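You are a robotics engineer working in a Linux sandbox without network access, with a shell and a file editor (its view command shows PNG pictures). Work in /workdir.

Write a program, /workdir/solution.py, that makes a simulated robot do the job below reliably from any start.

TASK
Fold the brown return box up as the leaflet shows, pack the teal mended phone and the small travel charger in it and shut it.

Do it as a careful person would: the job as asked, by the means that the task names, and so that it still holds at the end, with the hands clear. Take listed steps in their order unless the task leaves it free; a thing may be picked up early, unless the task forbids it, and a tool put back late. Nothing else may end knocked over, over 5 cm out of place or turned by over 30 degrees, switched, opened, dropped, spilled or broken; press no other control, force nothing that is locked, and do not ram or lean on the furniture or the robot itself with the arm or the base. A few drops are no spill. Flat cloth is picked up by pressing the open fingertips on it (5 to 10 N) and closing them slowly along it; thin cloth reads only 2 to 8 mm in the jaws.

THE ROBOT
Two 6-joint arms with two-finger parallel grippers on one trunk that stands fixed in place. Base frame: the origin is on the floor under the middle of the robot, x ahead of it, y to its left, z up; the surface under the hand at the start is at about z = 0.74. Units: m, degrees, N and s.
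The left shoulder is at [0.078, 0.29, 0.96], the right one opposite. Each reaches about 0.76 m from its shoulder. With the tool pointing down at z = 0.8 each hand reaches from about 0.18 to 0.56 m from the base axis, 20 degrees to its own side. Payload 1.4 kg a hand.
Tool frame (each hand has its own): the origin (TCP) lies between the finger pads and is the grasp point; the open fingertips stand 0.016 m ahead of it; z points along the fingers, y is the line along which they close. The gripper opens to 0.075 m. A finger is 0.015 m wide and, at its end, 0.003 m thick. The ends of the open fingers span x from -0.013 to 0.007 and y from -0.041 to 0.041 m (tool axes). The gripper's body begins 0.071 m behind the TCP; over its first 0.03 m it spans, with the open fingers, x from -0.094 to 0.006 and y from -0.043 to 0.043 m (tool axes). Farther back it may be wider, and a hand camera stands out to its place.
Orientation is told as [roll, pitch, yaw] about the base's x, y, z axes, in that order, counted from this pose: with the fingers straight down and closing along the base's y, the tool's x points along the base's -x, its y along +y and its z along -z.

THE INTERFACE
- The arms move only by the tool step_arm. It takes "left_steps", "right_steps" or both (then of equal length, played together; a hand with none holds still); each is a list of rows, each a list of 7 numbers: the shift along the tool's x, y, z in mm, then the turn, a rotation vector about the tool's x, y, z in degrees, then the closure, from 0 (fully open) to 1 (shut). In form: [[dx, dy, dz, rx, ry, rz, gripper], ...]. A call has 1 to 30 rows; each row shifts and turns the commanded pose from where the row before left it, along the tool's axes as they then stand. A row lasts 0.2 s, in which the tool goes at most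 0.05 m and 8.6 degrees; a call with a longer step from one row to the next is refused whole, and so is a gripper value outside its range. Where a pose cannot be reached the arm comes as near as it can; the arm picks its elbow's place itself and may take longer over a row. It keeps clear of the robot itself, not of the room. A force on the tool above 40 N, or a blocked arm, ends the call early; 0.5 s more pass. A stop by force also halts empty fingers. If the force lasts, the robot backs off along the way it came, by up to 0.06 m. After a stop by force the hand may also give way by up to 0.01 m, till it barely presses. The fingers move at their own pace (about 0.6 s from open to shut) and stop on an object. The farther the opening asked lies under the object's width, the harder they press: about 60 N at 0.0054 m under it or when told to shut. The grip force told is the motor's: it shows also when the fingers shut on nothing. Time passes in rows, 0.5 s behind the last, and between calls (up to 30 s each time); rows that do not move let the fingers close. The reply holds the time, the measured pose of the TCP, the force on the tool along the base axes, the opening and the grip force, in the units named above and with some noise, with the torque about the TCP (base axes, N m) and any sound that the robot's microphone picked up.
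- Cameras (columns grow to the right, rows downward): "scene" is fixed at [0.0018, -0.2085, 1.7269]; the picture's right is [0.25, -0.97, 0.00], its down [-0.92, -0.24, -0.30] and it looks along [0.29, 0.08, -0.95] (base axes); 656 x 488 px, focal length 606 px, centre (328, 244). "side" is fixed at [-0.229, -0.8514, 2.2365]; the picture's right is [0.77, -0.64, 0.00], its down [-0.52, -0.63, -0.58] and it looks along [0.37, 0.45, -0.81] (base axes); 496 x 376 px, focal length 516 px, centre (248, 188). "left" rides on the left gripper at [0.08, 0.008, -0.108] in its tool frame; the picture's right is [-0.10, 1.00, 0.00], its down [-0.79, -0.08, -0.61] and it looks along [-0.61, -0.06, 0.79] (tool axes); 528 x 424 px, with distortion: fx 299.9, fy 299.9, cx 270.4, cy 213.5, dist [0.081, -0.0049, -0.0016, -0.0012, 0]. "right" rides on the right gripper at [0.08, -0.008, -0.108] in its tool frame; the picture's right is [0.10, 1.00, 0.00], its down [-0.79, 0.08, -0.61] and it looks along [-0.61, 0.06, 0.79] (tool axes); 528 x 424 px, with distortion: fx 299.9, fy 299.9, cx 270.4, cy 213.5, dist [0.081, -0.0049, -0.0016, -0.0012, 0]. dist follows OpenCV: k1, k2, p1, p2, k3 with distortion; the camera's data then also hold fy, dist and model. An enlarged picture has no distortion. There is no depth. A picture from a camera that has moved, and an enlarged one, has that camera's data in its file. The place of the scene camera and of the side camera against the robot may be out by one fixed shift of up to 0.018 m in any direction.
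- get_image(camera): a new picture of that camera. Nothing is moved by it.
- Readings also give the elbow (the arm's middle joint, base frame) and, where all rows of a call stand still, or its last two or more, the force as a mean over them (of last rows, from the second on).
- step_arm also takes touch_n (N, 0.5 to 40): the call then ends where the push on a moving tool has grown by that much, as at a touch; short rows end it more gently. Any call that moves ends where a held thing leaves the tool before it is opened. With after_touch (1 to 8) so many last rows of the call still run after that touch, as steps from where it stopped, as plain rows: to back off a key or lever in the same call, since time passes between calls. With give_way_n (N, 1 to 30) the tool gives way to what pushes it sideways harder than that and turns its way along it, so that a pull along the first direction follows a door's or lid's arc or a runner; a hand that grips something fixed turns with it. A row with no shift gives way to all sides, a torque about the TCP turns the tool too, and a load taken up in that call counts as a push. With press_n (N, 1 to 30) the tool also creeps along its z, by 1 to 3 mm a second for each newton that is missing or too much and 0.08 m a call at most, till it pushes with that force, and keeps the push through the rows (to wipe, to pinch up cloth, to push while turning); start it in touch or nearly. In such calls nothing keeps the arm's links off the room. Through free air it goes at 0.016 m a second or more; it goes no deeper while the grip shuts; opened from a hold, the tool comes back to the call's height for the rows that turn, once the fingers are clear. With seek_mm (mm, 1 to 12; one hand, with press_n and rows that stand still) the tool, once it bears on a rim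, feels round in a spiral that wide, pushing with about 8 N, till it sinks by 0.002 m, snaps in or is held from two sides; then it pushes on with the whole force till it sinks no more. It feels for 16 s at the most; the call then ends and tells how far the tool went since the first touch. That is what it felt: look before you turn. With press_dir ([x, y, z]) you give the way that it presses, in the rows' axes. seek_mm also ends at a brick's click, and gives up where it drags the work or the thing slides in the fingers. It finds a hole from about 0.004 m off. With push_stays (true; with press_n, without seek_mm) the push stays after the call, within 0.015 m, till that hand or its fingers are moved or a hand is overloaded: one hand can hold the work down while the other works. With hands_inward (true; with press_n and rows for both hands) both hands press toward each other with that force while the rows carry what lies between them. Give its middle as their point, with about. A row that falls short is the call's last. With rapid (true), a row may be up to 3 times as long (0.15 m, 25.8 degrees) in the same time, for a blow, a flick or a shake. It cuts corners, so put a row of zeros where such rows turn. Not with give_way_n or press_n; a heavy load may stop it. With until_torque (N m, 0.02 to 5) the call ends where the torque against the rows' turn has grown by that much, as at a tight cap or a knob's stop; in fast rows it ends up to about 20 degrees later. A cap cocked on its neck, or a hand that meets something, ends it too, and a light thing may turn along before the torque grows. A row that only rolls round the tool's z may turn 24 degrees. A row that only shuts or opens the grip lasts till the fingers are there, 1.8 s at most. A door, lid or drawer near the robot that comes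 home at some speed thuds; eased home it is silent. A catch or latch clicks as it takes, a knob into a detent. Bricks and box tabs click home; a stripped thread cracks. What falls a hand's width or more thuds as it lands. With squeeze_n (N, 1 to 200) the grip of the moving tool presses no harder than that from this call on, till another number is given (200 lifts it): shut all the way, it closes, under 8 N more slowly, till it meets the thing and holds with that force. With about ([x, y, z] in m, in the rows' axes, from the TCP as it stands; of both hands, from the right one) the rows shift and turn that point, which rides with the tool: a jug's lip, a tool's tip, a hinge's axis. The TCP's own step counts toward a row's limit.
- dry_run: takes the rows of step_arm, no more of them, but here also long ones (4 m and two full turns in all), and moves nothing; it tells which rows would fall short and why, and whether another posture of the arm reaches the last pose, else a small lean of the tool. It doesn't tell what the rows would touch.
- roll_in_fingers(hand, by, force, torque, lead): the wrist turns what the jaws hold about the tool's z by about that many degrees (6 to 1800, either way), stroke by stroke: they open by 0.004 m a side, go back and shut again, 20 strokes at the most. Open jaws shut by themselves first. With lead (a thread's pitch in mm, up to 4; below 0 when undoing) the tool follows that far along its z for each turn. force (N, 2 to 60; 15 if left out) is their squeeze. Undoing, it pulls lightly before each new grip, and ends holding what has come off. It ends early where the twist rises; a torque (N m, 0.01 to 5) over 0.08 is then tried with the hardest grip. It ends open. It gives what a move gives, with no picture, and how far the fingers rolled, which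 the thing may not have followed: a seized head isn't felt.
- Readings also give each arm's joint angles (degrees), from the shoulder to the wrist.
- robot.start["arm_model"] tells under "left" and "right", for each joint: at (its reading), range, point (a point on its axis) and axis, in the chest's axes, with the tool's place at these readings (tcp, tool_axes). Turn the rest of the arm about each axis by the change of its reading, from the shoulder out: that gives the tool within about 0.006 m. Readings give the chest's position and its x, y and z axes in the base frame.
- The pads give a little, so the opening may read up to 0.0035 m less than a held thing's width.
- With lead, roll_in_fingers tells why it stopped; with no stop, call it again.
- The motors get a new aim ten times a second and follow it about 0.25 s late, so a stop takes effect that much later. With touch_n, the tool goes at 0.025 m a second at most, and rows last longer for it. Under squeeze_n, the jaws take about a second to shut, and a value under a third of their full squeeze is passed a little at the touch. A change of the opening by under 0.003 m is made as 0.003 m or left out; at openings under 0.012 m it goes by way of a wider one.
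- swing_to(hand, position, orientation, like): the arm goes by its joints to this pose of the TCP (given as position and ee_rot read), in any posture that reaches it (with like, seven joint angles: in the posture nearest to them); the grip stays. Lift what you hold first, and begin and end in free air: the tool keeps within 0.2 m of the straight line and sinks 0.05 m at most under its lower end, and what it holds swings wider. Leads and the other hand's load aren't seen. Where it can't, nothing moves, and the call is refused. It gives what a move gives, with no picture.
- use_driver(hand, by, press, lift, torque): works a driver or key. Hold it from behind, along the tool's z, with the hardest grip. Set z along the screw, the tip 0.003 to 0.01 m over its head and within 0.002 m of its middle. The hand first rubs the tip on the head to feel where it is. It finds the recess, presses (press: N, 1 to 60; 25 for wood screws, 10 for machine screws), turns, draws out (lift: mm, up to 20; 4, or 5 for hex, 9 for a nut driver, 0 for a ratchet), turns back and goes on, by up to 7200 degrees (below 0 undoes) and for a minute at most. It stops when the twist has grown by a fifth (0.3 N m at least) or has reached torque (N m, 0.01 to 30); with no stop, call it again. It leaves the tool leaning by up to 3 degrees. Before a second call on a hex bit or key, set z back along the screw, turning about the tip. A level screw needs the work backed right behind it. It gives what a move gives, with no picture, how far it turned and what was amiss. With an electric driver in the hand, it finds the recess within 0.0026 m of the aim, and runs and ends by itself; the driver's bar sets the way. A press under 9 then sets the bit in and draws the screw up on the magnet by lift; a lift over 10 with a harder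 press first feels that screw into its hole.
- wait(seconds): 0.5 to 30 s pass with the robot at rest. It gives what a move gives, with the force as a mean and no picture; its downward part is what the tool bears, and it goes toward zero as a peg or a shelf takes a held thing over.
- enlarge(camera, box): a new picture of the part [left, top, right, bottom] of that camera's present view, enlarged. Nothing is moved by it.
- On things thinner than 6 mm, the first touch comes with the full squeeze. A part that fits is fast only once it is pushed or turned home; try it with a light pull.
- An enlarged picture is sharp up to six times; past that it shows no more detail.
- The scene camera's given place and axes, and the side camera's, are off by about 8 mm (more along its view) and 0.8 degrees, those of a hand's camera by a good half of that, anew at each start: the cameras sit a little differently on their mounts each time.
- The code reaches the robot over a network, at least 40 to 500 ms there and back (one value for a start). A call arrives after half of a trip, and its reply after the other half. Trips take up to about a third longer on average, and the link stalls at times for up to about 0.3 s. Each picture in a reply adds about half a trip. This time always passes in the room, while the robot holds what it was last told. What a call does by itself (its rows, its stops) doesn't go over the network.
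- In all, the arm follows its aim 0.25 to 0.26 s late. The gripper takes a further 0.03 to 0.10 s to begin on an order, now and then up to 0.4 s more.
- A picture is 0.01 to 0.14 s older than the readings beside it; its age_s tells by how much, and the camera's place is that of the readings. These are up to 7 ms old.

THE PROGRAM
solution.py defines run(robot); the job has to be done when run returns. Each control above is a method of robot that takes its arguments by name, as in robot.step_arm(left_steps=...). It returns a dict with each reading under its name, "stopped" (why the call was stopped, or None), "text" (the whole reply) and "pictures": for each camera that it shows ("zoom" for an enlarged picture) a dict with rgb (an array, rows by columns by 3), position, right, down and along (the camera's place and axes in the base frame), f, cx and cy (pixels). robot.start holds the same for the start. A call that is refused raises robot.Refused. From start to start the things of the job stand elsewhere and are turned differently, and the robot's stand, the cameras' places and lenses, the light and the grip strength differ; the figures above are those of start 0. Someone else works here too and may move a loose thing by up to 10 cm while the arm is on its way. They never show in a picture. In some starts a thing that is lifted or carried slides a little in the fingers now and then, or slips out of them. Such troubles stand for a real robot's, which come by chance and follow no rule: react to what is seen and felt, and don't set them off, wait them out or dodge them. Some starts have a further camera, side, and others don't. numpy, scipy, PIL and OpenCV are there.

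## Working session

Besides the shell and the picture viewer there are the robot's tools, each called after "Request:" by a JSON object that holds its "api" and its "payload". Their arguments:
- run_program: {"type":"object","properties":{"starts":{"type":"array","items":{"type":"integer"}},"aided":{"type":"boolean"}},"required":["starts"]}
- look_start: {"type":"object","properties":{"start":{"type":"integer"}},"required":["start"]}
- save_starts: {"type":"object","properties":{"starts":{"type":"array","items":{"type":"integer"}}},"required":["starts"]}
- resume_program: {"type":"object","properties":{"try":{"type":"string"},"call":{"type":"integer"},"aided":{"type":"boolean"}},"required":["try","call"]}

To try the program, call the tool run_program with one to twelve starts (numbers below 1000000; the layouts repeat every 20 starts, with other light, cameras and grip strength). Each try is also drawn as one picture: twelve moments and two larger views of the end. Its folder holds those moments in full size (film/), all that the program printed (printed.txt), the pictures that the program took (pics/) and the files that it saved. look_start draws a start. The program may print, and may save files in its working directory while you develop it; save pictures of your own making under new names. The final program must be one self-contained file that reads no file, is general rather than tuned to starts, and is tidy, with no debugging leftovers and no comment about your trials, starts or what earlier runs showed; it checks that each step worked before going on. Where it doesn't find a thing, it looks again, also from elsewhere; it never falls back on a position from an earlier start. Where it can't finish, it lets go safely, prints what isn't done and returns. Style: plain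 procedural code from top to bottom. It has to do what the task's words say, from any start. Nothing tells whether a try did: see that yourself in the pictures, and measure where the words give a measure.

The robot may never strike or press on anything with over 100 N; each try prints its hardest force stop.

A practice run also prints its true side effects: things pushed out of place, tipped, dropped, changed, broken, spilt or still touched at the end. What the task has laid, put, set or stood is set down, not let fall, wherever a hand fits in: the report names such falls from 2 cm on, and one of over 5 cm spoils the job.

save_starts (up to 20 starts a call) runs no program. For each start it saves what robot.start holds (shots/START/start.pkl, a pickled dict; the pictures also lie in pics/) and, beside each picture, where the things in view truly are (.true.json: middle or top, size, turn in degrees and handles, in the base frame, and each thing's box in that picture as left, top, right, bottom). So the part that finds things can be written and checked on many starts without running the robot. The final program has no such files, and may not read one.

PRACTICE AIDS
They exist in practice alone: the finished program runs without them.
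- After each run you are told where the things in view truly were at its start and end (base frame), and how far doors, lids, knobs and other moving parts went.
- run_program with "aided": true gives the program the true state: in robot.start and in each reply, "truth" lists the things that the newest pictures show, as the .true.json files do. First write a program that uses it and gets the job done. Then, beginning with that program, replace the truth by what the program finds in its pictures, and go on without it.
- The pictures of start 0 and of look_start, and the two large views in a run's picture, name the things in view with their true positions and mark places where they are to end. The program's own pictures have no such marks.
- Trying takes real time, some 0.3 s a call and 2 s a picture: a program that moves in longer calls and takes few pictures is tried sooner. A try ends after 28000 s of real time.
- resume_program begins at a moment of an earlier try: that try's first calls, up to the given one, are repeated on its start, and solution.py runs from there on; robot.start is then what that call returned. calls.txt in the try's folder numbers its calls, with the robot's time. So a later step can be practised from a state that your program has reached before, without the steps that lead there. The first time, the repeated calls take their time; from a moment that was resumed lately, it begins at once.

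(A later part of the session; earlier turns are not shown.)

Request:
{"api": "run_program", "payload": {"starts": [80,81,82,83,84,85,86,87,88,89,90,93]}}

```text
start 80: the program ran to its end; ended at 1470 s after 917 calls; force stops 0; side effects: none; picture: runs/177_start80/film.png
truly, at the start (base frame, m): brown return box middle [0.461, 0.104, 0.747], turned 41.0 degrees; teal mended phone middle [0.468, -0.189, 0.754], turned 89.0 degrees; brown return box inside top [0.46, 0.105, 0.749], turned 41.0 degrees; small travel charger middle [0.251, -0.179, 0.757], turned -36.0 degrees; brown return box left lid wing middle [0.287, 0.165, 0.747], turned to 0.0 degrees (shut 90.0, open 0.0); brown return box left back ear middle [0.332, 0.099, 0.747], turned to 0.0 degrees (shut 90.0, open 0.0); brown return box lid middle [0.358, 0.223, 0.747], turned to -0.0 degrees (shut 90.0, open 0.0); brown return box back wall middle [0.408, 0.165, 0.747], turned to -0.0 degrees (shut 90.0, open 0.0); brown return box left side middle [0.384, 0.037, 0.747], turned to -0.0 degrees (shut 90.0, open 0.0); brown return box lid flap middle [0.311, 0.277, 0.747], turned to -0.0 degrees (shut 90.0, open 0.0); brown return box right lid wing middle [0.425, 0.284, 0.747], turned to 0.0 degrees (shut 90.0, open 0.0); brown return box right back ear middle [0.484, 0.23, 0.747], turned to 0.0 degrees (shut 90.0, open 0.0); brown return box left front ear middle [0.438, -0.025, 0.747], turned to -0.0 degrees (shut 90.0, open 0.0); brown return box front wall middle [0.514, 0.042, 0.747], turned to -0.0 degrees (shut 90.0, open 0.0); brown return box right side middle [0.537, 0.17, 0.747], turned to 0.0 degrees (shut 90.0, open 0.0); brown return box wall top middle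 [0.529, 0.025, 0.747], turned to 0.0 degrees (shut 90.0, open 0.0)
truly, at the end (base frame, m): brown return box middle [0.35, 0.12, 0.747], turned -8.0 degrees; teal mended phone middle [0.354, 0.143, 0.757], turned -8.0 degrees; brown return box inside top [0.35, 0.121, 0.749], turned -8.0 degrees; small travel charger middle [0.352, 0.094, 0.76], turned -8.0 degrees; brown return box left back ear middle [0.299, 0.185, 0.767], turned to 89.9 degrees (shut 90.0, open 0.0); brown return box back wall middle [0.358, 0.182, 0.767], turned to 87.0 degrees (shut 90.0, open 0.0); brown return box left lid wing middle [0.275, 0.135, 0.77], turned to 91.2 degrees (shut 90.0, open 0.0); brown return box left side middle [0.269, 0.13, 0.767], turned to 89.7 degrees (shut 90.0, open 0.0); brown return box lid middle [0.351, 0.127, 0.784], turned to 95.0 degrees (shut 90.0, open 0.0); brown return box right back ear middle [0.417, 0.17, 0.767], turned to 89.6 degrees (shut 90.0, open 0.0); brown return box left front ear middle [0.286, 0.069, 0.767], turned to 89.5 degrees (shut 90.0, open 0.0); brown return box right lid wing middle [0.426, 0.115, 0.77], turned to 94.8 degrees (shut 90.0, open 0.0); leaflet middle [0.617, -0.301, 0.879], turned -93.0 degrees
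truly, parts that move: brown return box left lid wing turns from 90 (shut) to 0 (open) degrees: 0 at the start, 0 to 172 on the way, 91.2 at the end; brown return box left back ear turns from 90 (shut) to 0 (open) degrees: 0 at the start, -3.5 to 170.4 on the way, 89.9 at the end; brown return box lid turns from 90 (shut) to 0 (open) degrees: -0 at the start, -0.5 to 95 on the way, 95 at the end; brown return box back wall turns from 90 (shut) to 0 (open) degrees: -0 at the start, -0.8 to 90.8 on the way, 87 at the end; brown return box left side turns from 90 (shut) to 0 (open) degrees: -0 at the start, -0 to 136.3 on the way, 89.7 at the end; brown return box lid flap turns from 90 (shut) to 0 (open) degrees: -0 at the start, -1.3 to 111.7 on the way, 84.4 at the end; brown return box right lid wing turns from 90 (shut) to 0 (open) degrees: 0 at the start, 0 to 166.9 on the way, 94.8 at the end; brown return box right back ear turns from 90 (shut) to 0 (open) degrees: 0 at the start, -7.8 to 167.4 on the way, 89.6 at the end
The box is folded, packed and shut.

start 81: the program ran to its end; ended at 1357 s after 847 calls; force stops 0; side effects: none; picture: runs/177_start81/film.png
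truly, at the start (base frame, m): brown return box middle [0.468, 0.18, 0.747], turned -55.0 degrees; teal mended phone middle [0.472, -0.236, 0.754], turned 148.0 degrees; brown return box inside top [0.469, 0.181, 0.749], turned -55.0 degrees; small travel charger middle [0.416, -0.12, 0.757], turned -45.0 degrees; brown return box left back ear middle [0.476, 0.309, 0.747], turned to 0.0 degrees (shut 90.0, open 0.0); brown return box left side middle [0.41, 0.263, 0.747], turned to -0.0 degrees (shut 90.0, open 0.0); brown return box left lid wing middle [0.546, 0.346, 0.747], turned to 0.0 degrees (shut 90.0, open 0.0); brown return box left front ear middle [0.342, 0.215, 0.747], turned to -0.0 degrees (shut 90.0, open 0.0); brown return box back wall middle [0.534, 0.227, 0.747], turned to -0.0 degrees (shut 90.0, open 0.0); brown return box lid middle [0.596, 0.27, 0.747], turned to -0.0 degrees (shut 90.0, open 0.0); brown return box lid flap middle [0.655, 0.311, 0.747], turned to -0.0 degrees (shut 90.0, open 0.0); brown return box front wall middle [0.401, 0.133, 0.747], turned to -0.0 degrees (shut 90.0, open 0.0)
truly, at the end (base frame, m): brown return box middle [0.357, 0.122, 0.747], turned -7.0 degrees; teal mended phone middle [0.362, 0.144, 0.757], turned 173.0 degrees; brown return box inside top [0.357, 0.124, 0.749], turned -7.0 degrees; small travel charger middle [0.347, 0.101, 0.76], turned 174.0 degrees; brown return box left back ear middle [0.306, 0.187, 0.766], turned to 90.0 degrees (shut 90.0, open 0.0); brown return box back wall middle [0.364, 0.184, 0.767], turned to 87.0 degrees (shut 90.0, open 0.0); brown return box left lid wing middle [0.281, 0.137, 0.77], turned to 90.5 degrees (shut 90.0, open 0.0); brown return box left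 side middle [0.276, 0.132, 0.767], turned to 91.2 degrees (shut 90.0, open 0.0); brown return box lid middle [0.358, 0.129, 0.784], turned to 95.5 degrees (shut 90.0, open 0.0); brown return box right back ear middle [0.423, 0.173, 0.767], turned to 89.8 degrees (shut 90.0, open 0.0); brown return box left front ear middle [0.294, 0.071, 0.766], turned to 89.5 degrees (shut 90.0, open 0.0)
truly, parts that move: brown return box left back ear turns from 90 (shut) to 0 (open) degrees: 0 at the start, -0.2 to 170.3 on the way, 90 at the end; brown return box left side turns from 90 (shut) to 0 (open) degrees: -0 at the start, -2.7 to 133.8 on the way, 91.2 at the end; brown return box left lid wing turns from 90 (shut) to 0 (open) degrees: 0 at the start, 0 to 170.5 on the way, 90.5 at the end; brown return box left front ear turns from 90 (shut) to 0 (open) degrees: -0 at the start, -0.2 to 151.1 on the way, 89.5 at the end; brown return box back wall turns from 90 (shut) to 0 (open) degrees: -0 at the start, -1.1 to 90.8 on the way, 87 at the end; brown return box lid turns from 90 (shut) to 0 (open) degrees: -0 at the start, -0.6 to 95.5 on the way, 95.5 at the end; brown return box lid flap turns from 90 (shut) to 0 (open) degrees: -0 at the start, -1 to 114.9 on the way, 83.9 at the end; brown return box front wall turns from 90 (shut) to 0 (open) degrees: -0 at the start, -1.5 to 91.7 on the way, 89.3 at the end
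The box is folded, packed and shut.

start 82: the program ran to its end; ended at 1400 s after 987 calls; force stops 0; side effects: none; picture: runs/177_start82/film.png
truly, at the start (base frame, m): brown return box middle [0.51, 0.247, 0.747], turned 135.0 degrees; teal mended phone middle [0.472, -0.142, 0.754], turned -161.0 degrees; brown return box inside top [0.508, 0.246, 0.749], turned 135.0 degrees; small travel charger middle [0.411, -0.047, 0.757], turned -152.0 degrees; brown return box right back ear middle [0.382, 0.262, 0.747], turned to 0.0 degrees (shut 90.0, open 0.0); brown return box right lid wing middle [0.332, 0.2, 0.747], turned to 0.0 degrees (shut 90.0, open 0.0); brown return box right side middle [0.439, 0.319, 0.747], turned to 0.0 degrees (shut 90.0, open 0.0); brown return box back wall middle [0.452, 0.19, 0.747], turned to -0.0 degrees (shut 90.0, open 0.0); brown return box lid middle [0.398, 0.136, 0.747], turned to 0.0 degrees (shut 90.0, open 0.0); brown return box lid flap middle [0.347, 0.086, 0.747], turned to 0.0 degrees (shut 90.0, open 0.0); brown return box right front ear middle [0.497, 0.377, 0.747], turned to -0.0 degrees (shut 90.0, open 0.0); brown return box left lid wing middle [0.46, 0.07, 0.747], turned to 0.0 degrees (shut 90.0, open 0.0); brown return box left back ear middle [0.523, 0.119, 0.747], turned to 0.0 degrees (shut 90.0, open 0.0); brown return box front wall middle [0.568, 0.304, 0.747], turned to -0.0 degrees (shut 90.0, open 0.0); brown return box left side middle [0.581, 0.175, 0.747], turned to 0.0 degrees (shut 90.0, open 0.0); brown return box wall top middle [0.584, 0.32, 0.747], turned to 0.0 degrees (shut 90.0, open 0.0)
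truly, at the end (base frame, m): brown return box middle [0.349, 0.129, 0.747], turned -6.0 degrees; teal mended phone middle [0.35, 0.153, 0.757], turned 175.0 degrees; brown return box inside top [0.349, 0.131, 0.749], turned -6.0 degrees; small travel charger middle [0.337, 0.105, 0.76], turned 174.0 degrees; brown return box left back ear middle [0.296, 0.194, 0.767], turned to 89.3 degrees (shut 90.0, open 0.0); brown return box back wall middle [0.355, 0.192, 0.767], turned to 87.0 degrees (shut 90.0, open 0.0); brown return box left lid wing middle [0.273, 0.143, 0.77], turned to 91.7 degrees (shut 90.0, open 0.0); brown return box left side middle [0.267, 0.138, 0.767], turned to 89.7 degrees (shut 90.0, open 0.0); brown return box lid middle [0.349, 0.136, 0.784], turned to 95.5 degrees (shut 90.0, open 0.0); brown return box right back ear middle [0.414, 0.181, 0.767], turned to 89.6 degrees (shut 90.0, open 0.0); brown return box left front ear middle [0.285, 0.077, 0.767], turned to 89.5 degrees (shut 90.0, open 0.0); brown return box right lid wing middle [0.426, 0.126, 0.77], turned to 88.5 degrees (shut 90.0, open 0.0); brown return box wall top middle [0.342, 0.071, 0.787], turned to 79.1 degrees (shut 90.0, open 0.0); brown return box right side middle [0.43, 0.121, 0.767], turned to 89.7 degrees (shut 90.0, open 0.0)
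truly, parts that move: brown return box right back ear turns from 90 (shut) to 0 (open) degrees: 0 at the start, -7.9 to 168.6 on the way, 89.6 at the end; brown return box right lid wing turns from 90 (shut) to 0 (open) degrees: 0 at the start, 0 to 165.6 on the way, 88.5 at the end; brown return box right side turns from 90 (shut) to 0 (open) degrees: 0 at the start, -1.2 to 138.1 on the way, 89.7 at the end; brown return box back wall turns from 90 (shut) to 0 (open) degrees: -0 at the start, -0.3 to 90.9 on the way, 87 at the end; brown return box lid turns from 90 (shut) to 0 (open) degrees: 0 at the start, -0.6 to 95.5 on the way, 95.5 at the end; brown return box lid flap turns from 90 (shut) to 0 (open) degrees: 0 at the start, -1.1 to 112.7 on the way, 83.9 at the end; brown return box right front ear turns from 90 (shut) to 0 (open) degrees: -0 at the start, -8 to 151.1 on the way, 89.5 at the end; brown return box left lid wing turns from 90 (shut) to 0 (open) degrees: 0 at the start, 0 to 172 on the way, 91.7 at the end
Could not fold the left wing this time: a crease does not yield
The box is folded, packed and shut.

start 83: the program ran to its end; ended at 1344 s after 850 calls; force stops 0; side effects: none; picture: runs/177_start83/film.png
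truly, at the start (base frame, m): brown return box middle [0.36, 0.168, 0.747], turned -36.0 degrees; teal mended phone middle [0.382, -0.218, 0.754], turned -21.0 degrees; brown return box inside top [0.361, 0.169, 0.749], turned -36.0 degrees; small travel charger middle [0.432, -0.121, 0.757], turned 101.0 degrees; brown return box front wall middle [0.313, 0.102, 0.747], turned to -0.0 degrees (shut 90.0, open 0.0); brown return box wall top middle [0.299, 0.083, 0.747], turned to 0.0 degrees (shut 90.0, open 0.0); brown return box inner wall middle [0.286, 0.065, 0.747], turned to 0.0 degrees (shut 90.0, open 0.0); brown return box left front ear middle [0.23, 0.16, 0.747], turned to 0.0 degrees (shut 90.0, open 0.0); brown return box left side middle [0.278, 0.227, 0.747], turned to 0.0 degrees (shut 90.0, open 0.0); brown return box right front ear middle [0.394, 0.042, 0.747], turned to -0.0 degrees (shut 90.0, open 0.0); brown return box back wall middle [0.407, 0.234, 0.747], turned to 0.0 degrees (shut 90.0, open 0.0); brown return box right side middle [0.442, 0.109, 0.747], turned to -0.0 degrees (shut 90.0, open 0.0); brown return box left back ear middle [0.325, 0.292, 0.747], turned to 0.0 degrees (shut 90.0, open 0.0); brown return box right back ear middle [0.489, 0.174, 0.747], turned to 0.0 degrees (shut 90.0, open 0.0); brown return box lid middle [0.452, 0.296, 0.747], turned to -0.0 degrees (shut 90.0, open 0.0); brown return box left lid wing middle [0.379, 0.351, 0.747], turned to 0.0 degrees (shut 90.0, open 0.0)
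truly, at the end (base frame, m): brown return box middle [0.343, 0.116, 0.747], turned -7.0 degrees; teal mended phone middle [0.349, 0.139, 0.757], turned -7.0 degrees; brown return box inside top [0.344, 0.117, 0.749], turned -7.0 degrees; small travel charger middle [0.348, 0.092, 0.76], turned -7.0 degrees; brown return box left back ear middle [0.292, 0.18, 0.766], turned to 90.0 degrees (shut 90.0, open 0.0); brown return box back wall middle [0.351, 0.178, 0.767], turned to 87.0 degrees (shut 90.0, open 0.0); brown return box left lid wing middle [0.267, 0.13, 0.77], turned to 89.4 degrees (shut 90.0, open 0.0); brown return box left side middle [0.263, 0.125, 0.767], turned to 91.1 degrees (shut 90.0, open 0.0); brown return box right back ear middle [0.409, 0.166, 0.767], turned to 89.7 degrees (shut 90.0, open 0.0); brown return box lid middle [0.344, 0.123, 0.784], turned to 95.2 degrees (shut 90.0, open 0.0); brown return box left front ear middle [0.28, 0.065, 0.766], turned to 89.5 degrees (shut 90.0, open 0.0)
truly, parts that move: brown return box front wall turns from 90 (shut) to 0 (open) degrees: -0 at the start, -1.6 to 91.7 on the way, 89.3 at the end; brown return box wall top turns from 90 (shut) to 0 (open) degrees: 0 at the start, -0.2 to 98.5 on the way, 79.2 at the end; brown return box inner wall turns from 90 (shut) to 0 (open) degrees: 0 at the start, 0 to 108.9 on the way, 99.6 at the end; brown return box left front ear turns from 90 (shut) to 0 (open) degrees: 0 at the start, -1.2 to 147.2 on the way, 89.5 at the end; brown return box left side turns from 90 (shut) to 0 (open) degrees: 0 at the start, -1.3 to 134.6 on the way, 91.1 at the end; brown return box right front ear turns from 90 (shut) to 0 (open) degrees: -0 at the start,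 -4.6 to 150.7 on the way, 89.5 at the end; brown return box back wall turns from 90 (shut) to 0 (open) degrees: 0 at the start, -1 to 90.8 on the way, 87 at the end; brown return box right side turns from 90 (shut) to 0 (open) degrees: -0 at the start, -0 to 137 on the way, 89.7 at the end
The box is folded, packed and shut.

start 84: the program ran to its end; ended at 1430 s after 980 calls; force stops 0; side effects: none; picture: runs/177_start84/film.png
truly, at the start (base frame, m): brown return box middle [0.497, 0.166, 0.747], turned 90.0 degrees; teal mended phone middle [0.49, -0.159, 0.754], turned -164.0 degrees; brown return box inside top [0.495, 0.166, 0.749], turned 90.0 degrees; small travel charger middle [0.297, -0.114, 0.757], turned -117.0 degrees; brown return box right lid wing middle [0.337, 0.257, 0.747], turned to 0.0 degrees (shut 90.0, open 0.0); brown return box right back ear middle [0.416, 0.267, 0.747], turned to 0.0 degrees (shut 90.0, open 0.0); brown return box right side middle [0.496, 0.267, 0.747], turned to -0.0 degrees (shut 90.0, open 0.0); leaflet middle [0.668, -0.245, 0.879], turned -90.0 degrees; brown return box lid flap middle [0.268, 0.165, 0.747], turned to 0.0 degrees (shut 90.0, open 0.0); brown return box lid middle [0.339, 0.165, 0.747], turned to 0.0 degrees (shut 90.0, open 0.0); brown return box right front ear middle [0.579, 0.267, 0.747], turned to -0.0 degrees (shut 90.0, open 0.0)
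truly, at the end (base frame, m): brown return box middle [0.349, 0.124, 0.747], turned -7.0 degrees; teal mended phone middle [0.35, 0.147, 0.757], turned 174.0 degrees; brown return box inside top [0.349, 0.125, 0.749], turned -7.0 degrees; small travel charger middle [0.331, 0.1, 0.76], turned 174.0 degrees; brown return box left back ear middle [0.297, 0.188, 0.766], turned to 89.6 degrees (shut 90.0, open 0.0); brown return box back wall middle [0.356, 0.186, 0.767], turned to 87.0 degrees (shut 90.0, open 0.0); brown return box left lid wing middle [0.273, 0.138, 0.77], turned to 90.8 degrees (shut 90.0, open 0.0); brown return box left side middle [0.268, 0.133, 0.767], turned to 91.1 degrees (shut 90.0, open 0.0); brown return box lid middle [0.349, 0.131, 0.784], turned to 95.6 degrees (shut 90.0, open 0.0); brown return box right back ear middle [0.414, 0.175, 0.767], turned to 89.6 degrees (shut 90.0, open 0.0); brown return box left front ear middle [0.285, 0.072, 0.766], turned to 89.5 degrees (shut 90.0, open 0.0); brown return box right lid wing middle [0.426, 0.12, 0.77], turned to 89.9 degrees (shut 90.0, open 0.0)
truly, parts that move: brown return box right lid wing turns from 90 (shut) to 0 (open) degrees: 0 at the start, 0 to 172 on the way, 89.9 at the end; brown return box right back ear turns from 90 (shut) to 0 (open) degrees: 0 at the start, -6.8 to 168.3 on the way, 89.6 at the end; brown return box right side turns from 90 (shut) to 0 (open) degrees: -0 at the start, -3.3 to 137.6 on the way, 89.7 at the end; brown return box lid flap turns from 90 (shut) to 0 (open) degrees: 0 at the start, -1.4 to 114 on the way, 83.8 at the end; brown return box lid turns from 90 (shut) to 0 (open) degrees: 0 at the start, -1 to 95.6 on the way, 95.6 at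 the end; brown return box right front ear turns from 90 (shut) to 0 (open) degrees: -0 at the start, -6.8 to 152.1 on the way, 89.5 at the end; brown return box back wall turns from 90 (shut) to 0 (open) degrees: 0 at the start, -1.2 to 90.8 on the way, 87 at the end; brown return box left back ear turns from 90 (shut) to 0 (open) degrees: 0 at the start, -1.9 to 170.5 on the way, 89.6 at the end
Could not fold the left wing this time: a crease does not yield
Could not pack the charger this time: the charger is not where it was
The box is folded, packed and shut.

start 85: the program ran to its end; ended at 1365 s after 925 calls; force stops 0; side effects: none; picture: runs/177_start85/film.png
truly, at the start (base frame, m): brown return box middle [0.48, 0.249, 0.747], turned 134.0 degrees; teal mended phone middle [0.525, -0.034, 0.754], turned 40.0 degrees; brown return box inside top [0.479, 0.248, 0.749], turned 134.0 degrees; small travel charger middle [0.305, -0.094, 0.757], turned -83.0 degrees; brown return box right back ear middle [0.352, 0.265, 0.747], turned to 0.0 degrees (shut 90.0, open 0.0); brown return box right lid wing middle [0.302, 0.203, 0.747], turned to 0.0 degrees (shut 90.0, open 0.0); brown return box right side middle [0.41, 0.321, 0.747], turned to 0.0 degrees (shut 90.0, open 0.0); brown return box lid middle [0.368, 0.139, 0.747], turned to 0.0 degrees (shut 90.0, open 0.0); brown return box back wall middle [0.422, 0.192, 0.747], turned to -0.0 degrees (shut 90.0, open 0.0); brown return box lid flap middle [0.317, 0.089, 0.747], turned to 0.0 degrees (shut 90.0, open 0.0); brown return box right front ear middle [0.469, 0.379, 0.747], turned to -0.0 degrees (shut 90.0, open 0.0); brown return box left lid wing middle [0.43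, 0.072, 0.747], turned to 0.0 degrees (shut 90.0, open 0.0); brown return box front wall middle [0.538, 0.306, 0.747], turned to -0.0 degrees (shut 90.0, open 0.0); brown return box left back ear middle [0.494, 0.121, 0.747], turned to 0.0 degrees (shut 90.0, open 0.0); brown return box wall top middle [0.555, 0.322, 0.747], turned to 0.0 degrees (shut 90.0, open 0.0); brown return box left side middle [0.551, 0.177, 0.747], turned to 0.0 degrees (shut 90.0, open 0.0)
truly, at the end (base frame, m): brown return box middle [0.365, 0.14, 0.747], turned -6.0 degrees; teal mended phone middle [0.368, 0.164, 0.757], turned -6.0 degrees; brown return box inside top [0.365, 0.142, 0.749], turned -6.0 degrees; small travel charger middle [0.351, 0.116, 0.76], turned 174.0 degrees; brown return box left back ear middle [0.312, 0.204, 0.767], turned to 89.6 degrees (shut 90.0, open 0.0); brown return box back wall middle [0.371, 0.202, 0.767], turned to 86.9 degrees (shut 90.0, open 0.0); brown return box left lid wing middle [0.288, 0.153, 0.77], turned to 88.3 degrees (shut 90.0, open 0.0); brown return box left side middle [0.284, 0.149, 0.767], turned to 89.7 degrees (shut 90.0, open 0.0); brown return box lid middle [0.366, 0.147, 0.784], turned to 95.3 degrees (shut 90.0, open 0.0); brown return box right back ear middle [0.43, 0.192, 0.767], turned to 89.5 degrees (shut 90.0, open 0.0); brown return box left front ear middle [0.302, 0.088, 0.767], turned to 89.5 degrees (shut 90.0, open 0.0); brown return box right lid wing middle [0.443, 0.137, 0.77], turned to 87.2 degrees (shut 90.0, open 0.0); brown return box wall top middle [0.359, 0.082, 0.787], turned to 80.6 degrees (shut 90.0, open 0.0); brown return box lid flap middle [0.36, 0.09, 0.767], turned to 84.1 degrees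 (shut 90.0, open 0.0); brown return box right side middle [0.446, 0.131, 0.767], turned to 89.7 degrees (shut 90.0, open 0.0); brown return box inner wall middle [0.359, 0.086, 0.768], turned to 98.2 degrees (shut 90.0, open 0.0)
truly, parts that move: brown return box right back ear turns from 90 (shut) to 0 (open) degrees: 0 at the start, -1.3 to 167.9 on the way, 89.5 at the end; brown return box right lid wing turns from 90 (shut) to 0 (open) degrees: 0 at the start, 0 to 165.5 on the way, 87.2 at the end; brown return box right side turns from 90 (shut) to 0 (open) degrees: 0 at the start, -1.4 to 135 on the way, 89.7 at the end; brown return box lid turns from 90 (shut) to 0 (open) degrees: 0 at the start, -0.4 to 95.3 on the way, 95.3 at the end; brown return box back wall turns from 90 (shut) to 0 (open) degrees: -0 at the start, -0.8 to 90.9 on the way, 86.9 at the end; brown return box lid flap turns from 90 (shut) to 0 (open) degrees: 0 at the start, -1.4 to 110 on the way, 84.1 at the end; brown return box right front ear turns from 90 (shut) to 0 (open) degrees: -0 at the start, -1.3 to 151.6 on the way, 89.5 at the end; brown return box left lid wing turns from 90 (shut) to 0 (open) degrees: 0 at the start, 0 to 167.3 on the way, 88.3 at the end
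Could not fold in the ears this time: something is in the way of the left hand
The box is folded, packed and shut.

start 86: the program ran to its end; ended at 1218 s after 860 calls; force stops 0; side effects: none; picture: runs/177_start86/film.png
truly, at the start (base frame, m): brown return box middle [0.405, 0.143, 0.747], turned -92.0 degrees; teal mended phone middle [0.484, -0.181, 0.754], turned -107.0 degrees; brown return box inside top [0.407, 0.143, 0.749], turned -92.0 degrees; small travel charger middle [0.29, -0.237, 0.757], turned 96.0 degrees; brown return box wall top middle [0.301, 0.147, 0.747], turned to 0.0 degrees (shut 90.0, open 0.0); brown return box inner wall middle [0.278, 0.148, 0.747], turned to 0.0 degrees (shut 90.0, open 0.0); brown return box front wall middle [0.324, 0.146, 0.747], turned to -0.0 degrees (shut 90.0, open 0.0); brown return box left front ear middle [0.326, 0.247, 0.747], turned to -0.0 degrees (shut 90.0, open 0.0); brown return box right front ear middle [0.318, 0.046, 0.747], turned to -0.0 degrees (shut 90.0, open 0.0); brown return box left side middle [0.409, 0.244, 0.747], turned to -0.0 degrees (shut 90.0, open 0.0); brown return box right side middle [0.401, 0.042, 0.747], turned to 0.0 degrees (shut 90.0, open 0.0); brown return box back wall middle [0.486, 0.14, 0.747], turned to 0.0 degrees (shut 90.0, open 0.0); brown return box left back ear middle [0.489, 0.241, 0.747], turned to 0.0 degrees (shut 90.0, open 0.0); brown return box right back ear middle [0.481, 0.039, 0.747], turned to 0.0 degrees (shut 90.0, open 0.0); brown return box lid middle [0.562, 0.137, 0.747], turned to 0.0 degrees (shut 90.0, open 0.0); brown return box left lid wing middle [0.568, 0.228, 0.747], turned to 0.0 degrees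 (shut 90.0, open 0.0)
truly, at the end (base frame, m): brown return box middle [0.345, 0.116, 0.747], turned -8.0 degrees; teal mended phone middle [0.351, 0.138, 0.757], turned 172.0 degrees; brown return box inside top [0.346, 0.118, 0.749], turned -8.0 degrees; small travel charger middle [0.348, 0.089, 0.76], turned -8.0 degrees; brown return box left back ear middle [0.295, 0.182, 0.767], turned to 89.3 degrees (shut 90.0, open 0.0); brown return box back wall middle [0.354, 0.178, 0.767], turned to 87.0 degrees (shut 90.0, open 0.0); brown return box left lid wing middle [0.27, 0.132, 0.77], turned to 91.7 degrees (shut 90.0, open 0.0); brown return box left side middle [0.265, 0.127, 0.767], turned to 89.7 degrees (shut 90.0, open 0.0); brown return box lid middle [0.346, 0.123, 0.784], turned to 95.3 degrees (shut 90.0, open 0.0); brown return box right back ear middle [0.412, 0.166, 0.767], turned to 89.3 degrees (shut 90.0, open 0.0)
truly, parts that move: brown return box wall top turns from 90 (shut) to 0 (open) degrees: 0 at the start, -0.2 to 97.8 on the way, 78.1 at the end; brown return box inner wall turns from 90 (shut) to 0 (open) degrees: 0 at the start, 0 to 109.1 on the way, 100.6 at the end; brown return box front wall turns from 90 (shut) to 0 (open) degrees: -0 at the start, -0.8 to 91.6 on the way, 89.4 at the end; brown return box left front ear turns from 90 (shut) to 0 (open) degrees: -0 at the start, -3 to 151.9 on the way, 89.5 at the end; brown return box right front ear turns from 90 (shut) to 0 (open) degrees: -0 at the start, -2.5 to 149.1 on the way, 89.5 at the end; brown return box left side turns from 90 (shut) to 0 (open) degrees: -0 at the start, -1.2 to 135.8 on the way, 89.7 at the end; brown return box right side turns from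 90 (shut) to 0 (open) degrees: 0 at the start, 0 to 135.6 on the way, 89.7 at the end; brown return box back wall turns from 90 (shut) to 0 (open) degrees: 0 at the start, -1 to 90.9 on the way, 87 at the end
Could not pack the phone this time: the phone is not where it was
The box is folded, packed and shut.

start 87: the program ran to its end; ended at 1439 s after 901 calls; force stops 0; side effects: none; picture: runs/177_start87/film.png
truly, at the start (base frame, m): brown return box middle [0.507, 0.18, 0.747], turned 7.0 degrees; teal mended phone middle [0.541, -0.162, 0.754], turned 64.0 degrees; brown return box inside top [0.507, 0.182, 0.749], turned 7.0 degrees; small travel charger middle [0.411, -0.083, 0.757], turned 56.0 degrees; brown return box left lid wing middle [0.397, 0.327, 0.747], turned to 0.0 degrees (shut 90.0, open 0.0); brown return box lid flap middle [0.479, 0.407, 0.747], turned to -0.0 degrees (shut 90.0, open 0.0); brown return box left back ear middle [0.397, 0.247, 0.747], turned to 0.0 degrees (shut 90.0, open 0.0); brown return box lid middle [0.488, 0.336, 0.747], turned to -0.0 degrees (shut 90.0, open 0.0); brown return box back wall middle [0.497, 0.261, 0.747], turned to 0.0 degrees (shut 90.0, open 0.0); brown return box left side middle [0.407, 0.167, 0.747], turned to -0.0 degrees (shut 90.0, open 0.0); brown return box right lid wing middle [0.578, 0.35, 0.747], turned to 0.0 degrees (shut 90.0, open 0.0)
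truly, at the end (base frame, m): brown return box middle [0.414, 0.123, 0.747], turned -6.0 degrees; teal mended phone middle [0.416, 0.144, 0.757], turned -7.0 degrees; brown return box inside top [0.414, 0.124, 0.749], turned -6.0 degrees; small travel charger middle [0.414, 0.098, 0.76], turned -6.0 degrees; brown return box left back ear middle [0.361, 0.187, 0.767], turned to 89.8 degrees (shut 90.0, open 0.0); brown return box left lid wing middle [0.338, 0.136, 0.77], turned to 91.8 degrees (shut 90.0, open 0.0); brown return box back wall middle [0.421, 0.185, 0.767], turned to 87.0 degrees (shut 90.0, open 0.0); brown return box left side middle [0.333, 0.132, 0.767], turned to 89.7 degrees (shut 90.0, open 0.0); brown return box lid middle [0.415, 0.129, 0.784], turned to 95.3 degrees (shut 90.0, open 0.0); brown return box right back ear middle [0.479, 0.174, 0.766], turned to 89.6 degrees (shut 90.0, open 0.0)
truly, parts that move: brown return box left lid wing turns from 90 (shut) to 0 (open) degrees: 0 at the start, 0 to 172 on the way, 91.8 at the end; brown return box lid flap turns from 90 (shut) to 0 (open) degrees: -0 at the start, -0.5 to 114.5 on the way, 84.1 at the end; brown return box left back ear turns from 90 (shut) to 0 (open) degrees: 0 at the start, -2.2 to 170.4 on the way, 89.8 at the end; brown return box lid turns from 90 (shut) to 0 (open) degrees: -0 at the start, -0.9 to 95.3 on the way, 95.3 at the end; brown return box back wall turns from 90 (shut) to 0 (open) degrees: 0 at the start, -0.6 to 90.8 on the way, 87 at the end; brown return box left side turns from 90 (shut) to 0 (open) degrees: -0 at the start, -0 to 135.6 on the way, 89.7 at the end; brown return box right lid wing turns from 90 (shut) to 0 (open) degrees: 0 at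 the start, 0 to 164.5 on the way, 96.3 at the end; brown return box left front ear turns from 90 (shut) to 0 (open) degrees: -0 at the start, -2.2 to 149.3 on the way, 89.5 at the end
Could not pack the charger this time: the charger is not where it was
The box is folded, packed and shut.

start 88: the program ran to its end; ended at 1414 s after 906 calls; force stops 0; side effects: none; picture: runs/177_start88/film.png
truly, at the start (base frame, m): brown return box middle [0.536, 0.14, 0.747], turned 144.0 degrees; teal mended phone middle [0.603, -0.223, 0.754], turned 87.0 degrees; brown return box inside top [0.535, 0.139, 0.749], turned 144.0 degrees; small travel charger middle [0.392, -0.221, 0.757], turned -114.0 degrees; brown return box right front ear middle [0.502, 0.266, 0.747], turned to -0.0 degrees (shut 90.0, open 0.0); brown return box right side middle [0.454, 0.2, 0.747], turned to 0.0 degrees (shut 90.0, open 0.0); brown return box right back ear middle [0.407, 0.134, 0.747], turned to 0.0 degrees (shut 90.0, open 0.0); brown return box wall top middle [0.597, 0.224, 0.747], turned to -0.0 degrees (shut 90.0, open 0.0); brown return box front wall middle [0.583, 0.206, 0.747], turned to -0.0 degrees (shut 90.0, open 0.0); brown return box inner wall middle [0.61, 0.243, 0.747], turned to -0.0 degrees (shut 90.0, open 0.0); brown return box right lid wing middle [0.368, 0.064, 0.747], turned to 0.0 degrees (shut 90.0, open 0.0)
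truly, at the end (base frame, m): brown return box middle [0.373, 0.118, 0.747], turned -7.0 degrees; teal mended phone middle [0.375, 0.14, 0.757], turned -7.0 degrees; brown return box inside top [0.374, 0.119, 0.749], turned -7.0 degrees; small travel charger middle [0.362, 0.097, 0.76], turned 172.0 degrees; brown return box left back ear middle [0.322, 0.183, 0.767], turned to 89.9 degrees (shut 90.0, open 0.0); brown return box back wall middle [0.381, 0.18, 0.767], turned to 87.0 degrees (shut 90.0, open 0.0); brown return box left lid wing middle [0.298, 0.132, 0.771], turned to 91.6 degrees (shut 90.0, open 0.0); brown return box left side middle [0.292, 0.128, 0.767], turned to 89.7 degrees (shut 90.0, open 0.0); brown return box lid middle [0.374, 0.125, 0.785], turned to 94.7 degrees (shut 90.0, open 0.0); brown return box right back ear middle [0.44, 0.168, 0.767], turned to 90.0 degrees (shut 90.0, open 0.0)
truly, parts that move: brown return box right front ear turns from 90 (shut) to 0 (open) degrees: -0 at the start, -10.1 to 152.3 on the way, 89.5 at the end; brown return box right side turns from 90 (shut) to 0 (open) degrees: 0 at the start, -2.6 to 139.1 on the way, 89.7 at the end; brown return box right back ear turns from 90 (shut) to 0 (open) degrees: 0 at the start, -10.1 to 169.8 on the way, 90 at the end; brown return box wall top turns from 90 (shut) to 0 (open) degrees: -0 at the start, -0.1 to 98.2 on the way, 80 at the end; brown return box front wall turns from 90 (shut) to 0 (open) degrees: -0 at the start, -1.3 to 91.7 on the way, 89.3 at the end; brown return box inner wall turns from 90 (shut) to 0 (open) degrees: -0 at the start, -0 to 108.7 on the way, 98.7 at the end; brown return box right lid wing turns from 90 (shut) to 0 (open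) degrees: 0 at the start, 0 to 172 on the way, 92.4 at the end; brown return box back wall turns from 90 (shut) to 0 (open) degrees: -0 at the start, -1.5 to 90.9 on the way, 87 at the end
The box is folded, packed and shut.

start 89: the program ran to its end; ended at 1392 s after 883 calls; force stops 0; side effects: none; picture: runs/177_start89/film.png
truly, at the start (base frame, m): brown return box middle [0.395, 0.147, 0.747], turned -123.0 degrees; teal mended phone middle [0.455, -0.27, 0.754], turned 83.0 degrees; brown return box inside top [0.397, 0.146, 0.749], turned -123.0 degrees; small travel charger middle [0.359, -0.231, 0.757], turned 32.0 degrees; brown return box right front ear middle [0.271, 0.108, 0.747], turned to -0.0 degrees (shut 90.0, open 0.0); brown return box right side middle [0.34, 0.063, 0.747], turned to 0.0 degrees (shut 90.0, open 0.0); brown return box front wall middle [0.327, 0.192, 0.747], turned to -0.0 degrees (shut 90.0, open 0.0); brown return box wall top middle [0.308, 0.204, 0.747], turned to 0.0 degrees (shut 90.0, open 0.0); black work board middle [0.503, -0.148, 0.743], turned -90.0 degrees; brown return box inner wall middle [0.289, 0.217, 0.747], turned to 0.0 degrees (shut 90.0, open 0.0); brown return box right back ear middle [0.407, 0.019, 0.747], turned to 0.0 degrees (shut 90.0, open 0.0); brown return box back wall middle [0.463, 0.102, 0.747], turned to -0.0 degrees (shut 90.0, open 0.0); brown return box right lid wing middle [0.478, -0.017, 0.747], turned to 0.0 degrees (shut 90.0, open 0.0); brown return box left front ear middle [0.382, 0.277, 0.747], turned to -0.0 degrees (shut 90.0, open 0.0); brown return box left side middle [0.451, 0.232, 0.747], turned to -0.0 degrees (shut 90.0, open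 0.0); brown return box lid middle [0.527, 0.061, 0.747], turned to -0.0 degrees (shut 90.0, open 0.0)
truly, at the end (base frame, m): brown return box middle [0.338, 0.118, 0.747], turned -7.0 degrees; teal mended phone middle [0.34, 0.142, 0.757], turned 175.0 degrees; brown return box inside top [0.338, 0.12, 0.749], turned -7.0 degrees; small travel charger middle [0.338, 0.093, 0.76], turned -6.0 degrees; brown return box left back ear middle [0.286, 0.184, 0.767], turned to 89.3 degrees (shut 90.0, open 0.0); brown return box back wall middle [0.346, 0.181, 0.767], turned to 86.9 degrees (shut 90.0, open 0.0); brown return box left lid wing middle [0.263, 0.133, 0.77], turned to 91.3 degrees (shut 90.0, open 0.0); brown return box left side middle [0.257, 0.128, 0.767], turned to 89.7 degrees (shut 90.0, open 0.0); brown return box lid middle [0.339, 0.125, 0.785], turned to 95.0 degrees (shut 90.0, open 0.0); brown return box right back ear middle [0.404, 0.169, 0.767], turned to 89.3 degrees (shut 90.0, open 0.0); brown return box left front ear middle [0.274, 0.067, 0.767], turned to 89.5 degrees (shut 90.0, open 0.0)
truly, parts that move: brown return box right front ear turns from 90 (shut) to 0 (open) degrees: -0 at the start, -7 to 149.5 on the way, 89.5 at the end; brown return box right side turns from 90 (shut) to 0 (open) degrees: 0 at the start, 0 to 138.1 on the way, 89.7 at the end; brown return box front wall turns from 90 (shut) to 0 (open) degrees: -0 at the start, -0.8 to 91.7 on the way, 89.4 at the end; brown return box wall top turns from 90 (shut) to 0 (open) degrees: 0 at the start, -0.2 to 98.4 on the way, 79.1 at the end; brown return box inner wall turns from 90 (shut) to 0 (open) degrees: 0 at the start, 0 to 108.9 on the way, 99.7 at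 the end; brown return box right back ear turns from 90 (shut) to 0 (open) degrees: 0 at the start, -7 to 169.4 on the way, 89.3 at the end; brown return box back wall turns from 90 (shut) to 0 (open) degrees: -0 at the start, -1 to 90.9 on the way, 86.9 at the end; brown return box right lid wing turns from 90 (shut) to 0 (open) degrees: 0 at the start, 0 to 165.4 on the way, 91.3 at the end
The box is folded, packed and shut.

start 90: the program ran to its end; ended at 1765 s after 957 calls; force stops 0; side effects: none; picture: runs/177_start90/film.png
truly, at the start (base frame, m): brown return box middle [0.372, 0.291, 0.747], turned -90.0 degrees; teal mended phone middle [0.463, -0.084, 0.754], turned -86.0 degrees; brown return box inside top [0.373, 0.291, 0.749], turned -90.0 degrees; small travel charger middle [0.351, -0.008, 0.757], turned 76.0 degrees; brown return box front wall middle [0.29, 0.291, 0.747], turned to -0.0 degrees (shut 90.0, open 0.0); brown return box wall top middle [0.268, 0.291, 0.747], turned to 0.0 degrees (shut 90.0, open 0.0); brown return box inner wall middle [0.245, 0.291, 0.747], turned to 0.0 degrees (shut 90.0, open 0.0); brown return box right front ear middle [0.29, 0.19, 0.747], turned to -0.0 degrees (shut 90.0, open 0.0); brown return box right side middle [0.372, 0.19, 0.747], turned to 0.0 degrees (shut 90.0, open 0.0); brown return box left front ear middle [0.289, 0.392, 0.747], turned to -0.0 degrees (shut 90.0, open 0.0); brown return box left side middle [0.372, 0.392, 0.747], turned to -0.0 degrees (shut 90.0, open 0.0); brown return box back wall middle [0.453, 0.291, 0.747], turned to 0.0 degrees (shut 90.0, open 0.0); brown return box right back ear middle [0.453, 0.19, 0.747], turned to 0.0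 degrees (shut 90.0, open 0.0); brown return box left back ear middle [0.452, 0.392, 0.747], turned to 0.0 degrees (shut 90.0, open 0.0); brown return box lid middle [0.529, 0.291, 0.747], turned to 0.0 degrees (shut 90.0, open 0.0); brown return box right lid wing middle [0.532, 0.2, 0.747], turned to 0.0 degrees (shut 90.0, open 0.0)
truly, at the end (base frame, m): brown return box middle [0.34, 0.153, 0.747], turned -7.0 degrees; teal mended phone middle [0.346, 0.176, 0.757], turned 174.0 degrees; brown return box inside top [0.34, 0.154, 0.749], turned -7.0 degrees; small travel charger middle [0.345, 0.127, 0.76], turned -6.0 degrees; brown return box left back ear middle [0.287, 0.217, 0.767], turned to 90.3 degrees (shut 90.0, open 0.0); brown return box back wall middle [0.347, 0.215, 0.767], turned to 87.0 degrees (shut 90.0, open 0.0); brown return box left lid wing middle [0.264, 0.167, 0.77], turned to 92.8 degrees (shut 90.0, open 0.0); brown return box left side middle [0.258, 0.162, 0.767], turned to 89.7 degrees (shut 90.0, open 0.0); brown return box lid middle [0.34, 0.16, 0.784], turned to 95.2 degrees (shut 90.0, open 0.0); brown return box right back ear middle [0.405, 0.203, 0.767], turned to 90.3 degrees (shut 90.0, open 0.0); brown return box left front ear middle [0.276, 0.101, 0.767], turned to 89.5 degrees (shut 90.0, open 0.0); brown return box right lid wing middle [0.416, 0.149, 0.77], turned to 90.6 degrees (shut 90.0, open 0.0); brown return box wall top middle [0.333, 0.095, 0.787], turned to 80.7 degrees (shut 90.0, open 0.0); brown return box lid flap middle [0.334, 0.102, 0.767], turned to 82.6 degrees (shut 90.0, open 0.0); brown return box right side middle [0.421, 0.143, 0.767], turned to 89.7 degrees (shut 90.0, open 0.0); brown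 return box inner wall middle [0.333, 0.098, 0.768], turned to 99.5 degrees (shut 90.0, open 0.0)
truly, parts that move: brown return box front wall turns from 90 (shut) to 0 (open) degrees: -0 at the start, -1.2 to 91.7 on the way, 89.4 at the end; brown return box wall top turns from 90 (shut) to 0 (open) degrees: 0 at the start, -0.2 to 98.2 on the way, 80.7 at the end; brown return box inner wall turns from 90 (shut) to 0 (open) degrees: 0 at the start, 0 to 109.3 on the way, 99.5 at the end; brown return box right front ear turns from 90 (shut) to 0 (open) degrees: -0 at the start, -9.1 to 151.6 on the way, 89.5 at the end; brown return box right side turns from 90 (shut) to 0 (open) degrees: 0 at the start, 0 to 139.1 on the way, 89.7 at the end; brown return box left front ear turns from 90 (shut) to 0 (open) degrees: -0 at the start, -4.6 to 150.5 on the way, 89.5 at the end; brown return box left side turns from 90 (shut) to 0 (open) degrees: -0 at the start, -0.5 to 136.5 on the way, 89.7 at the end; brown return box back wall turns from 90 (shut) to 0 (open) degrees: 0 at the start, -0.4 to 90.9 on the way, 87 at the end
The box is folded, packed and shut.

start 93: the program ran to its end; ended at 1499 s after 912 calls; force stops 0; side effects: none; picture: runs/177_start93/film.png
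truly, at the start (base frame, m): brown return box middle [0.463, 0.085, 0.747], turned 119.0 degrees; teal mended phone middle [0.235, -0.242, 0.754], turned -90.0 degrees; brown return box inside top [0.462, 0.084, 0.749], turned 119.0 degrees; small travel charger middle [0.317, -0.254, 0.757], turned -95.0 degrees; brown return box right lid wing middle [0.279, 0.086, 0.747], turned to 0.0 degrees (shut 90.0, open 0.0); brown return box right back ear middle [0.343, 0.133, 0.747], turned to 0.0 degrees (shut 90.0, open 0.0); brown return box back wall middle [0.392, 0.045, 0.747], turned to -0.0 degrees (shut 90.0, open 0.0); brown return box lid middle [0.326, 0.008, 0.747], turned to 0.0 degrees (shut 90.0, open 0.0); brown return box left lid wing middle [0.369, -0.073, 0.747], turned to 0.0 degrees (shut 90.0, open 0.0); black work board middle [0.457, -0.154, 0.743], turned -89.0 degrees; brown return box right side middle [0.413, 0.173, 0.747], turned to 0.0 degrees (shut 90.0, open 0.0); brown return box lid flap middle [0.264, -0.027, 0.747], turned to 0.0 degrees (shut 90.0, open 0.0); brown return box left back ear middle [0.443, -0.042, 0.747], turned to 0.0 degrees (shut 90.0, open 0.0); brown return box right front ear middle [0.485, 0.214, 0.747], turned to -0.0 degrees (shut 90.0, open 0.0); brown return box left side middle [0.513, -0.003, 0.747], turned to 0.0 degrees (shut 90.0, open 0.0); brown return box front wall middle [0.534, 0.125, 0.747], turned to -0.0 degrees (shut 90.0, open 0.0)
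truly, at the end (base frame, m): brown return box middle [0.345, 0.113, 0.747], turned -7.0 degrees; teal mended phone middle [0.352, 0.139, 0.757], turned 174.0 degrees; brown return box inside top [0.345, 0.114, 0.749], turned -7.0 degrees; small travel charger middle [0.349, 0.087, 0.76], turned -6.0 degrees; brown return box left back ear middle [0.293, 0.177, 0.767], turned to 90.3 degrees (shut 90.0, open 0.0); brown return box back wall middle [0.352, 0.175, 0.767], turned to 87.0 degrees (shut 90.0, open 0.0); brown return box left lid wing middle [0.268, 0.127, 0.771], turned to 87.2 degrees (shut 90.0, open 0.0); brown return box left side middle [0.264, 0.122, 0.767], turned to 89.7 degrees (shut 90.0, open 0.0); brown return box lid middle [0.346, 0.119, 0.785], turned to 94.5 degrees (shut 90.0, open 0.0); brown return box right back ear middle [0.411, 0.163, 0.767], turned to 90.5 degrees (shut 90.0, open 0.0)
truly, parts that move: brown return box right lid wing turns from 90 (shut) to 0 (open) degrees: 0 at the start, 0 to 165.9 on the way, 96.8 at the end; brown return box right back ear turns from 90 (shut) to 0 (open) degrees: 0 at the start, -13.3 to 172 on the way, 90.5 at the end; brown return box back wall turns from 90 (shut) to 0 (open) degrees: -0 at the start, -1.3 to 90.9 on the way, 87 at the end; brown return box lid turns from 90 (shut) to 0 (open) degrees: 0 at the start, -0.8 to 94.5 on the way, 94.5 at the end; brown return box left lid wing turns from 90 (shut) to 0 (open) degrees: 0 at the start, 0 to 163.2 on the way, 87.2 at the end; brown return box right side turns from 90 (shut) to 0 (open) degrees: 0 at the start, -0.9 to 140.7 on the way, 89.7 at the end; brown return box lid flap turns from 90 (shut) to 0 (open) degrees: 0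 at the start, -1.5 to 118.1 on the way, 84.9 at the end; brown return box left back ear turns from 90 (shut) to 0 (open) degrees: 0 at the start, -3.4 to 170.6 on the way, 90.3 at the end
The box is folded, packed and shut.
```

```bash
cd /workdir && python3 - <<'E'
from PIL import Image
import glob
fs=sorted(glob.glob('runs/177_start*/film.png'))
print(Image.open(fs[0]).size)
import os
print(sorted(os.listdir('runs/177_start80/film')))
E
```

```text
(1280, 1000)
['00_0s.png', '01_54s.png', '02_105s.png', '03_167s.png', '04_236s.png', '05_363s.png', '06_500s.png', '07_720s.png', '08_845s.png', '09_1043s.png', '10_1222s.png', '11_1470s.png']
```

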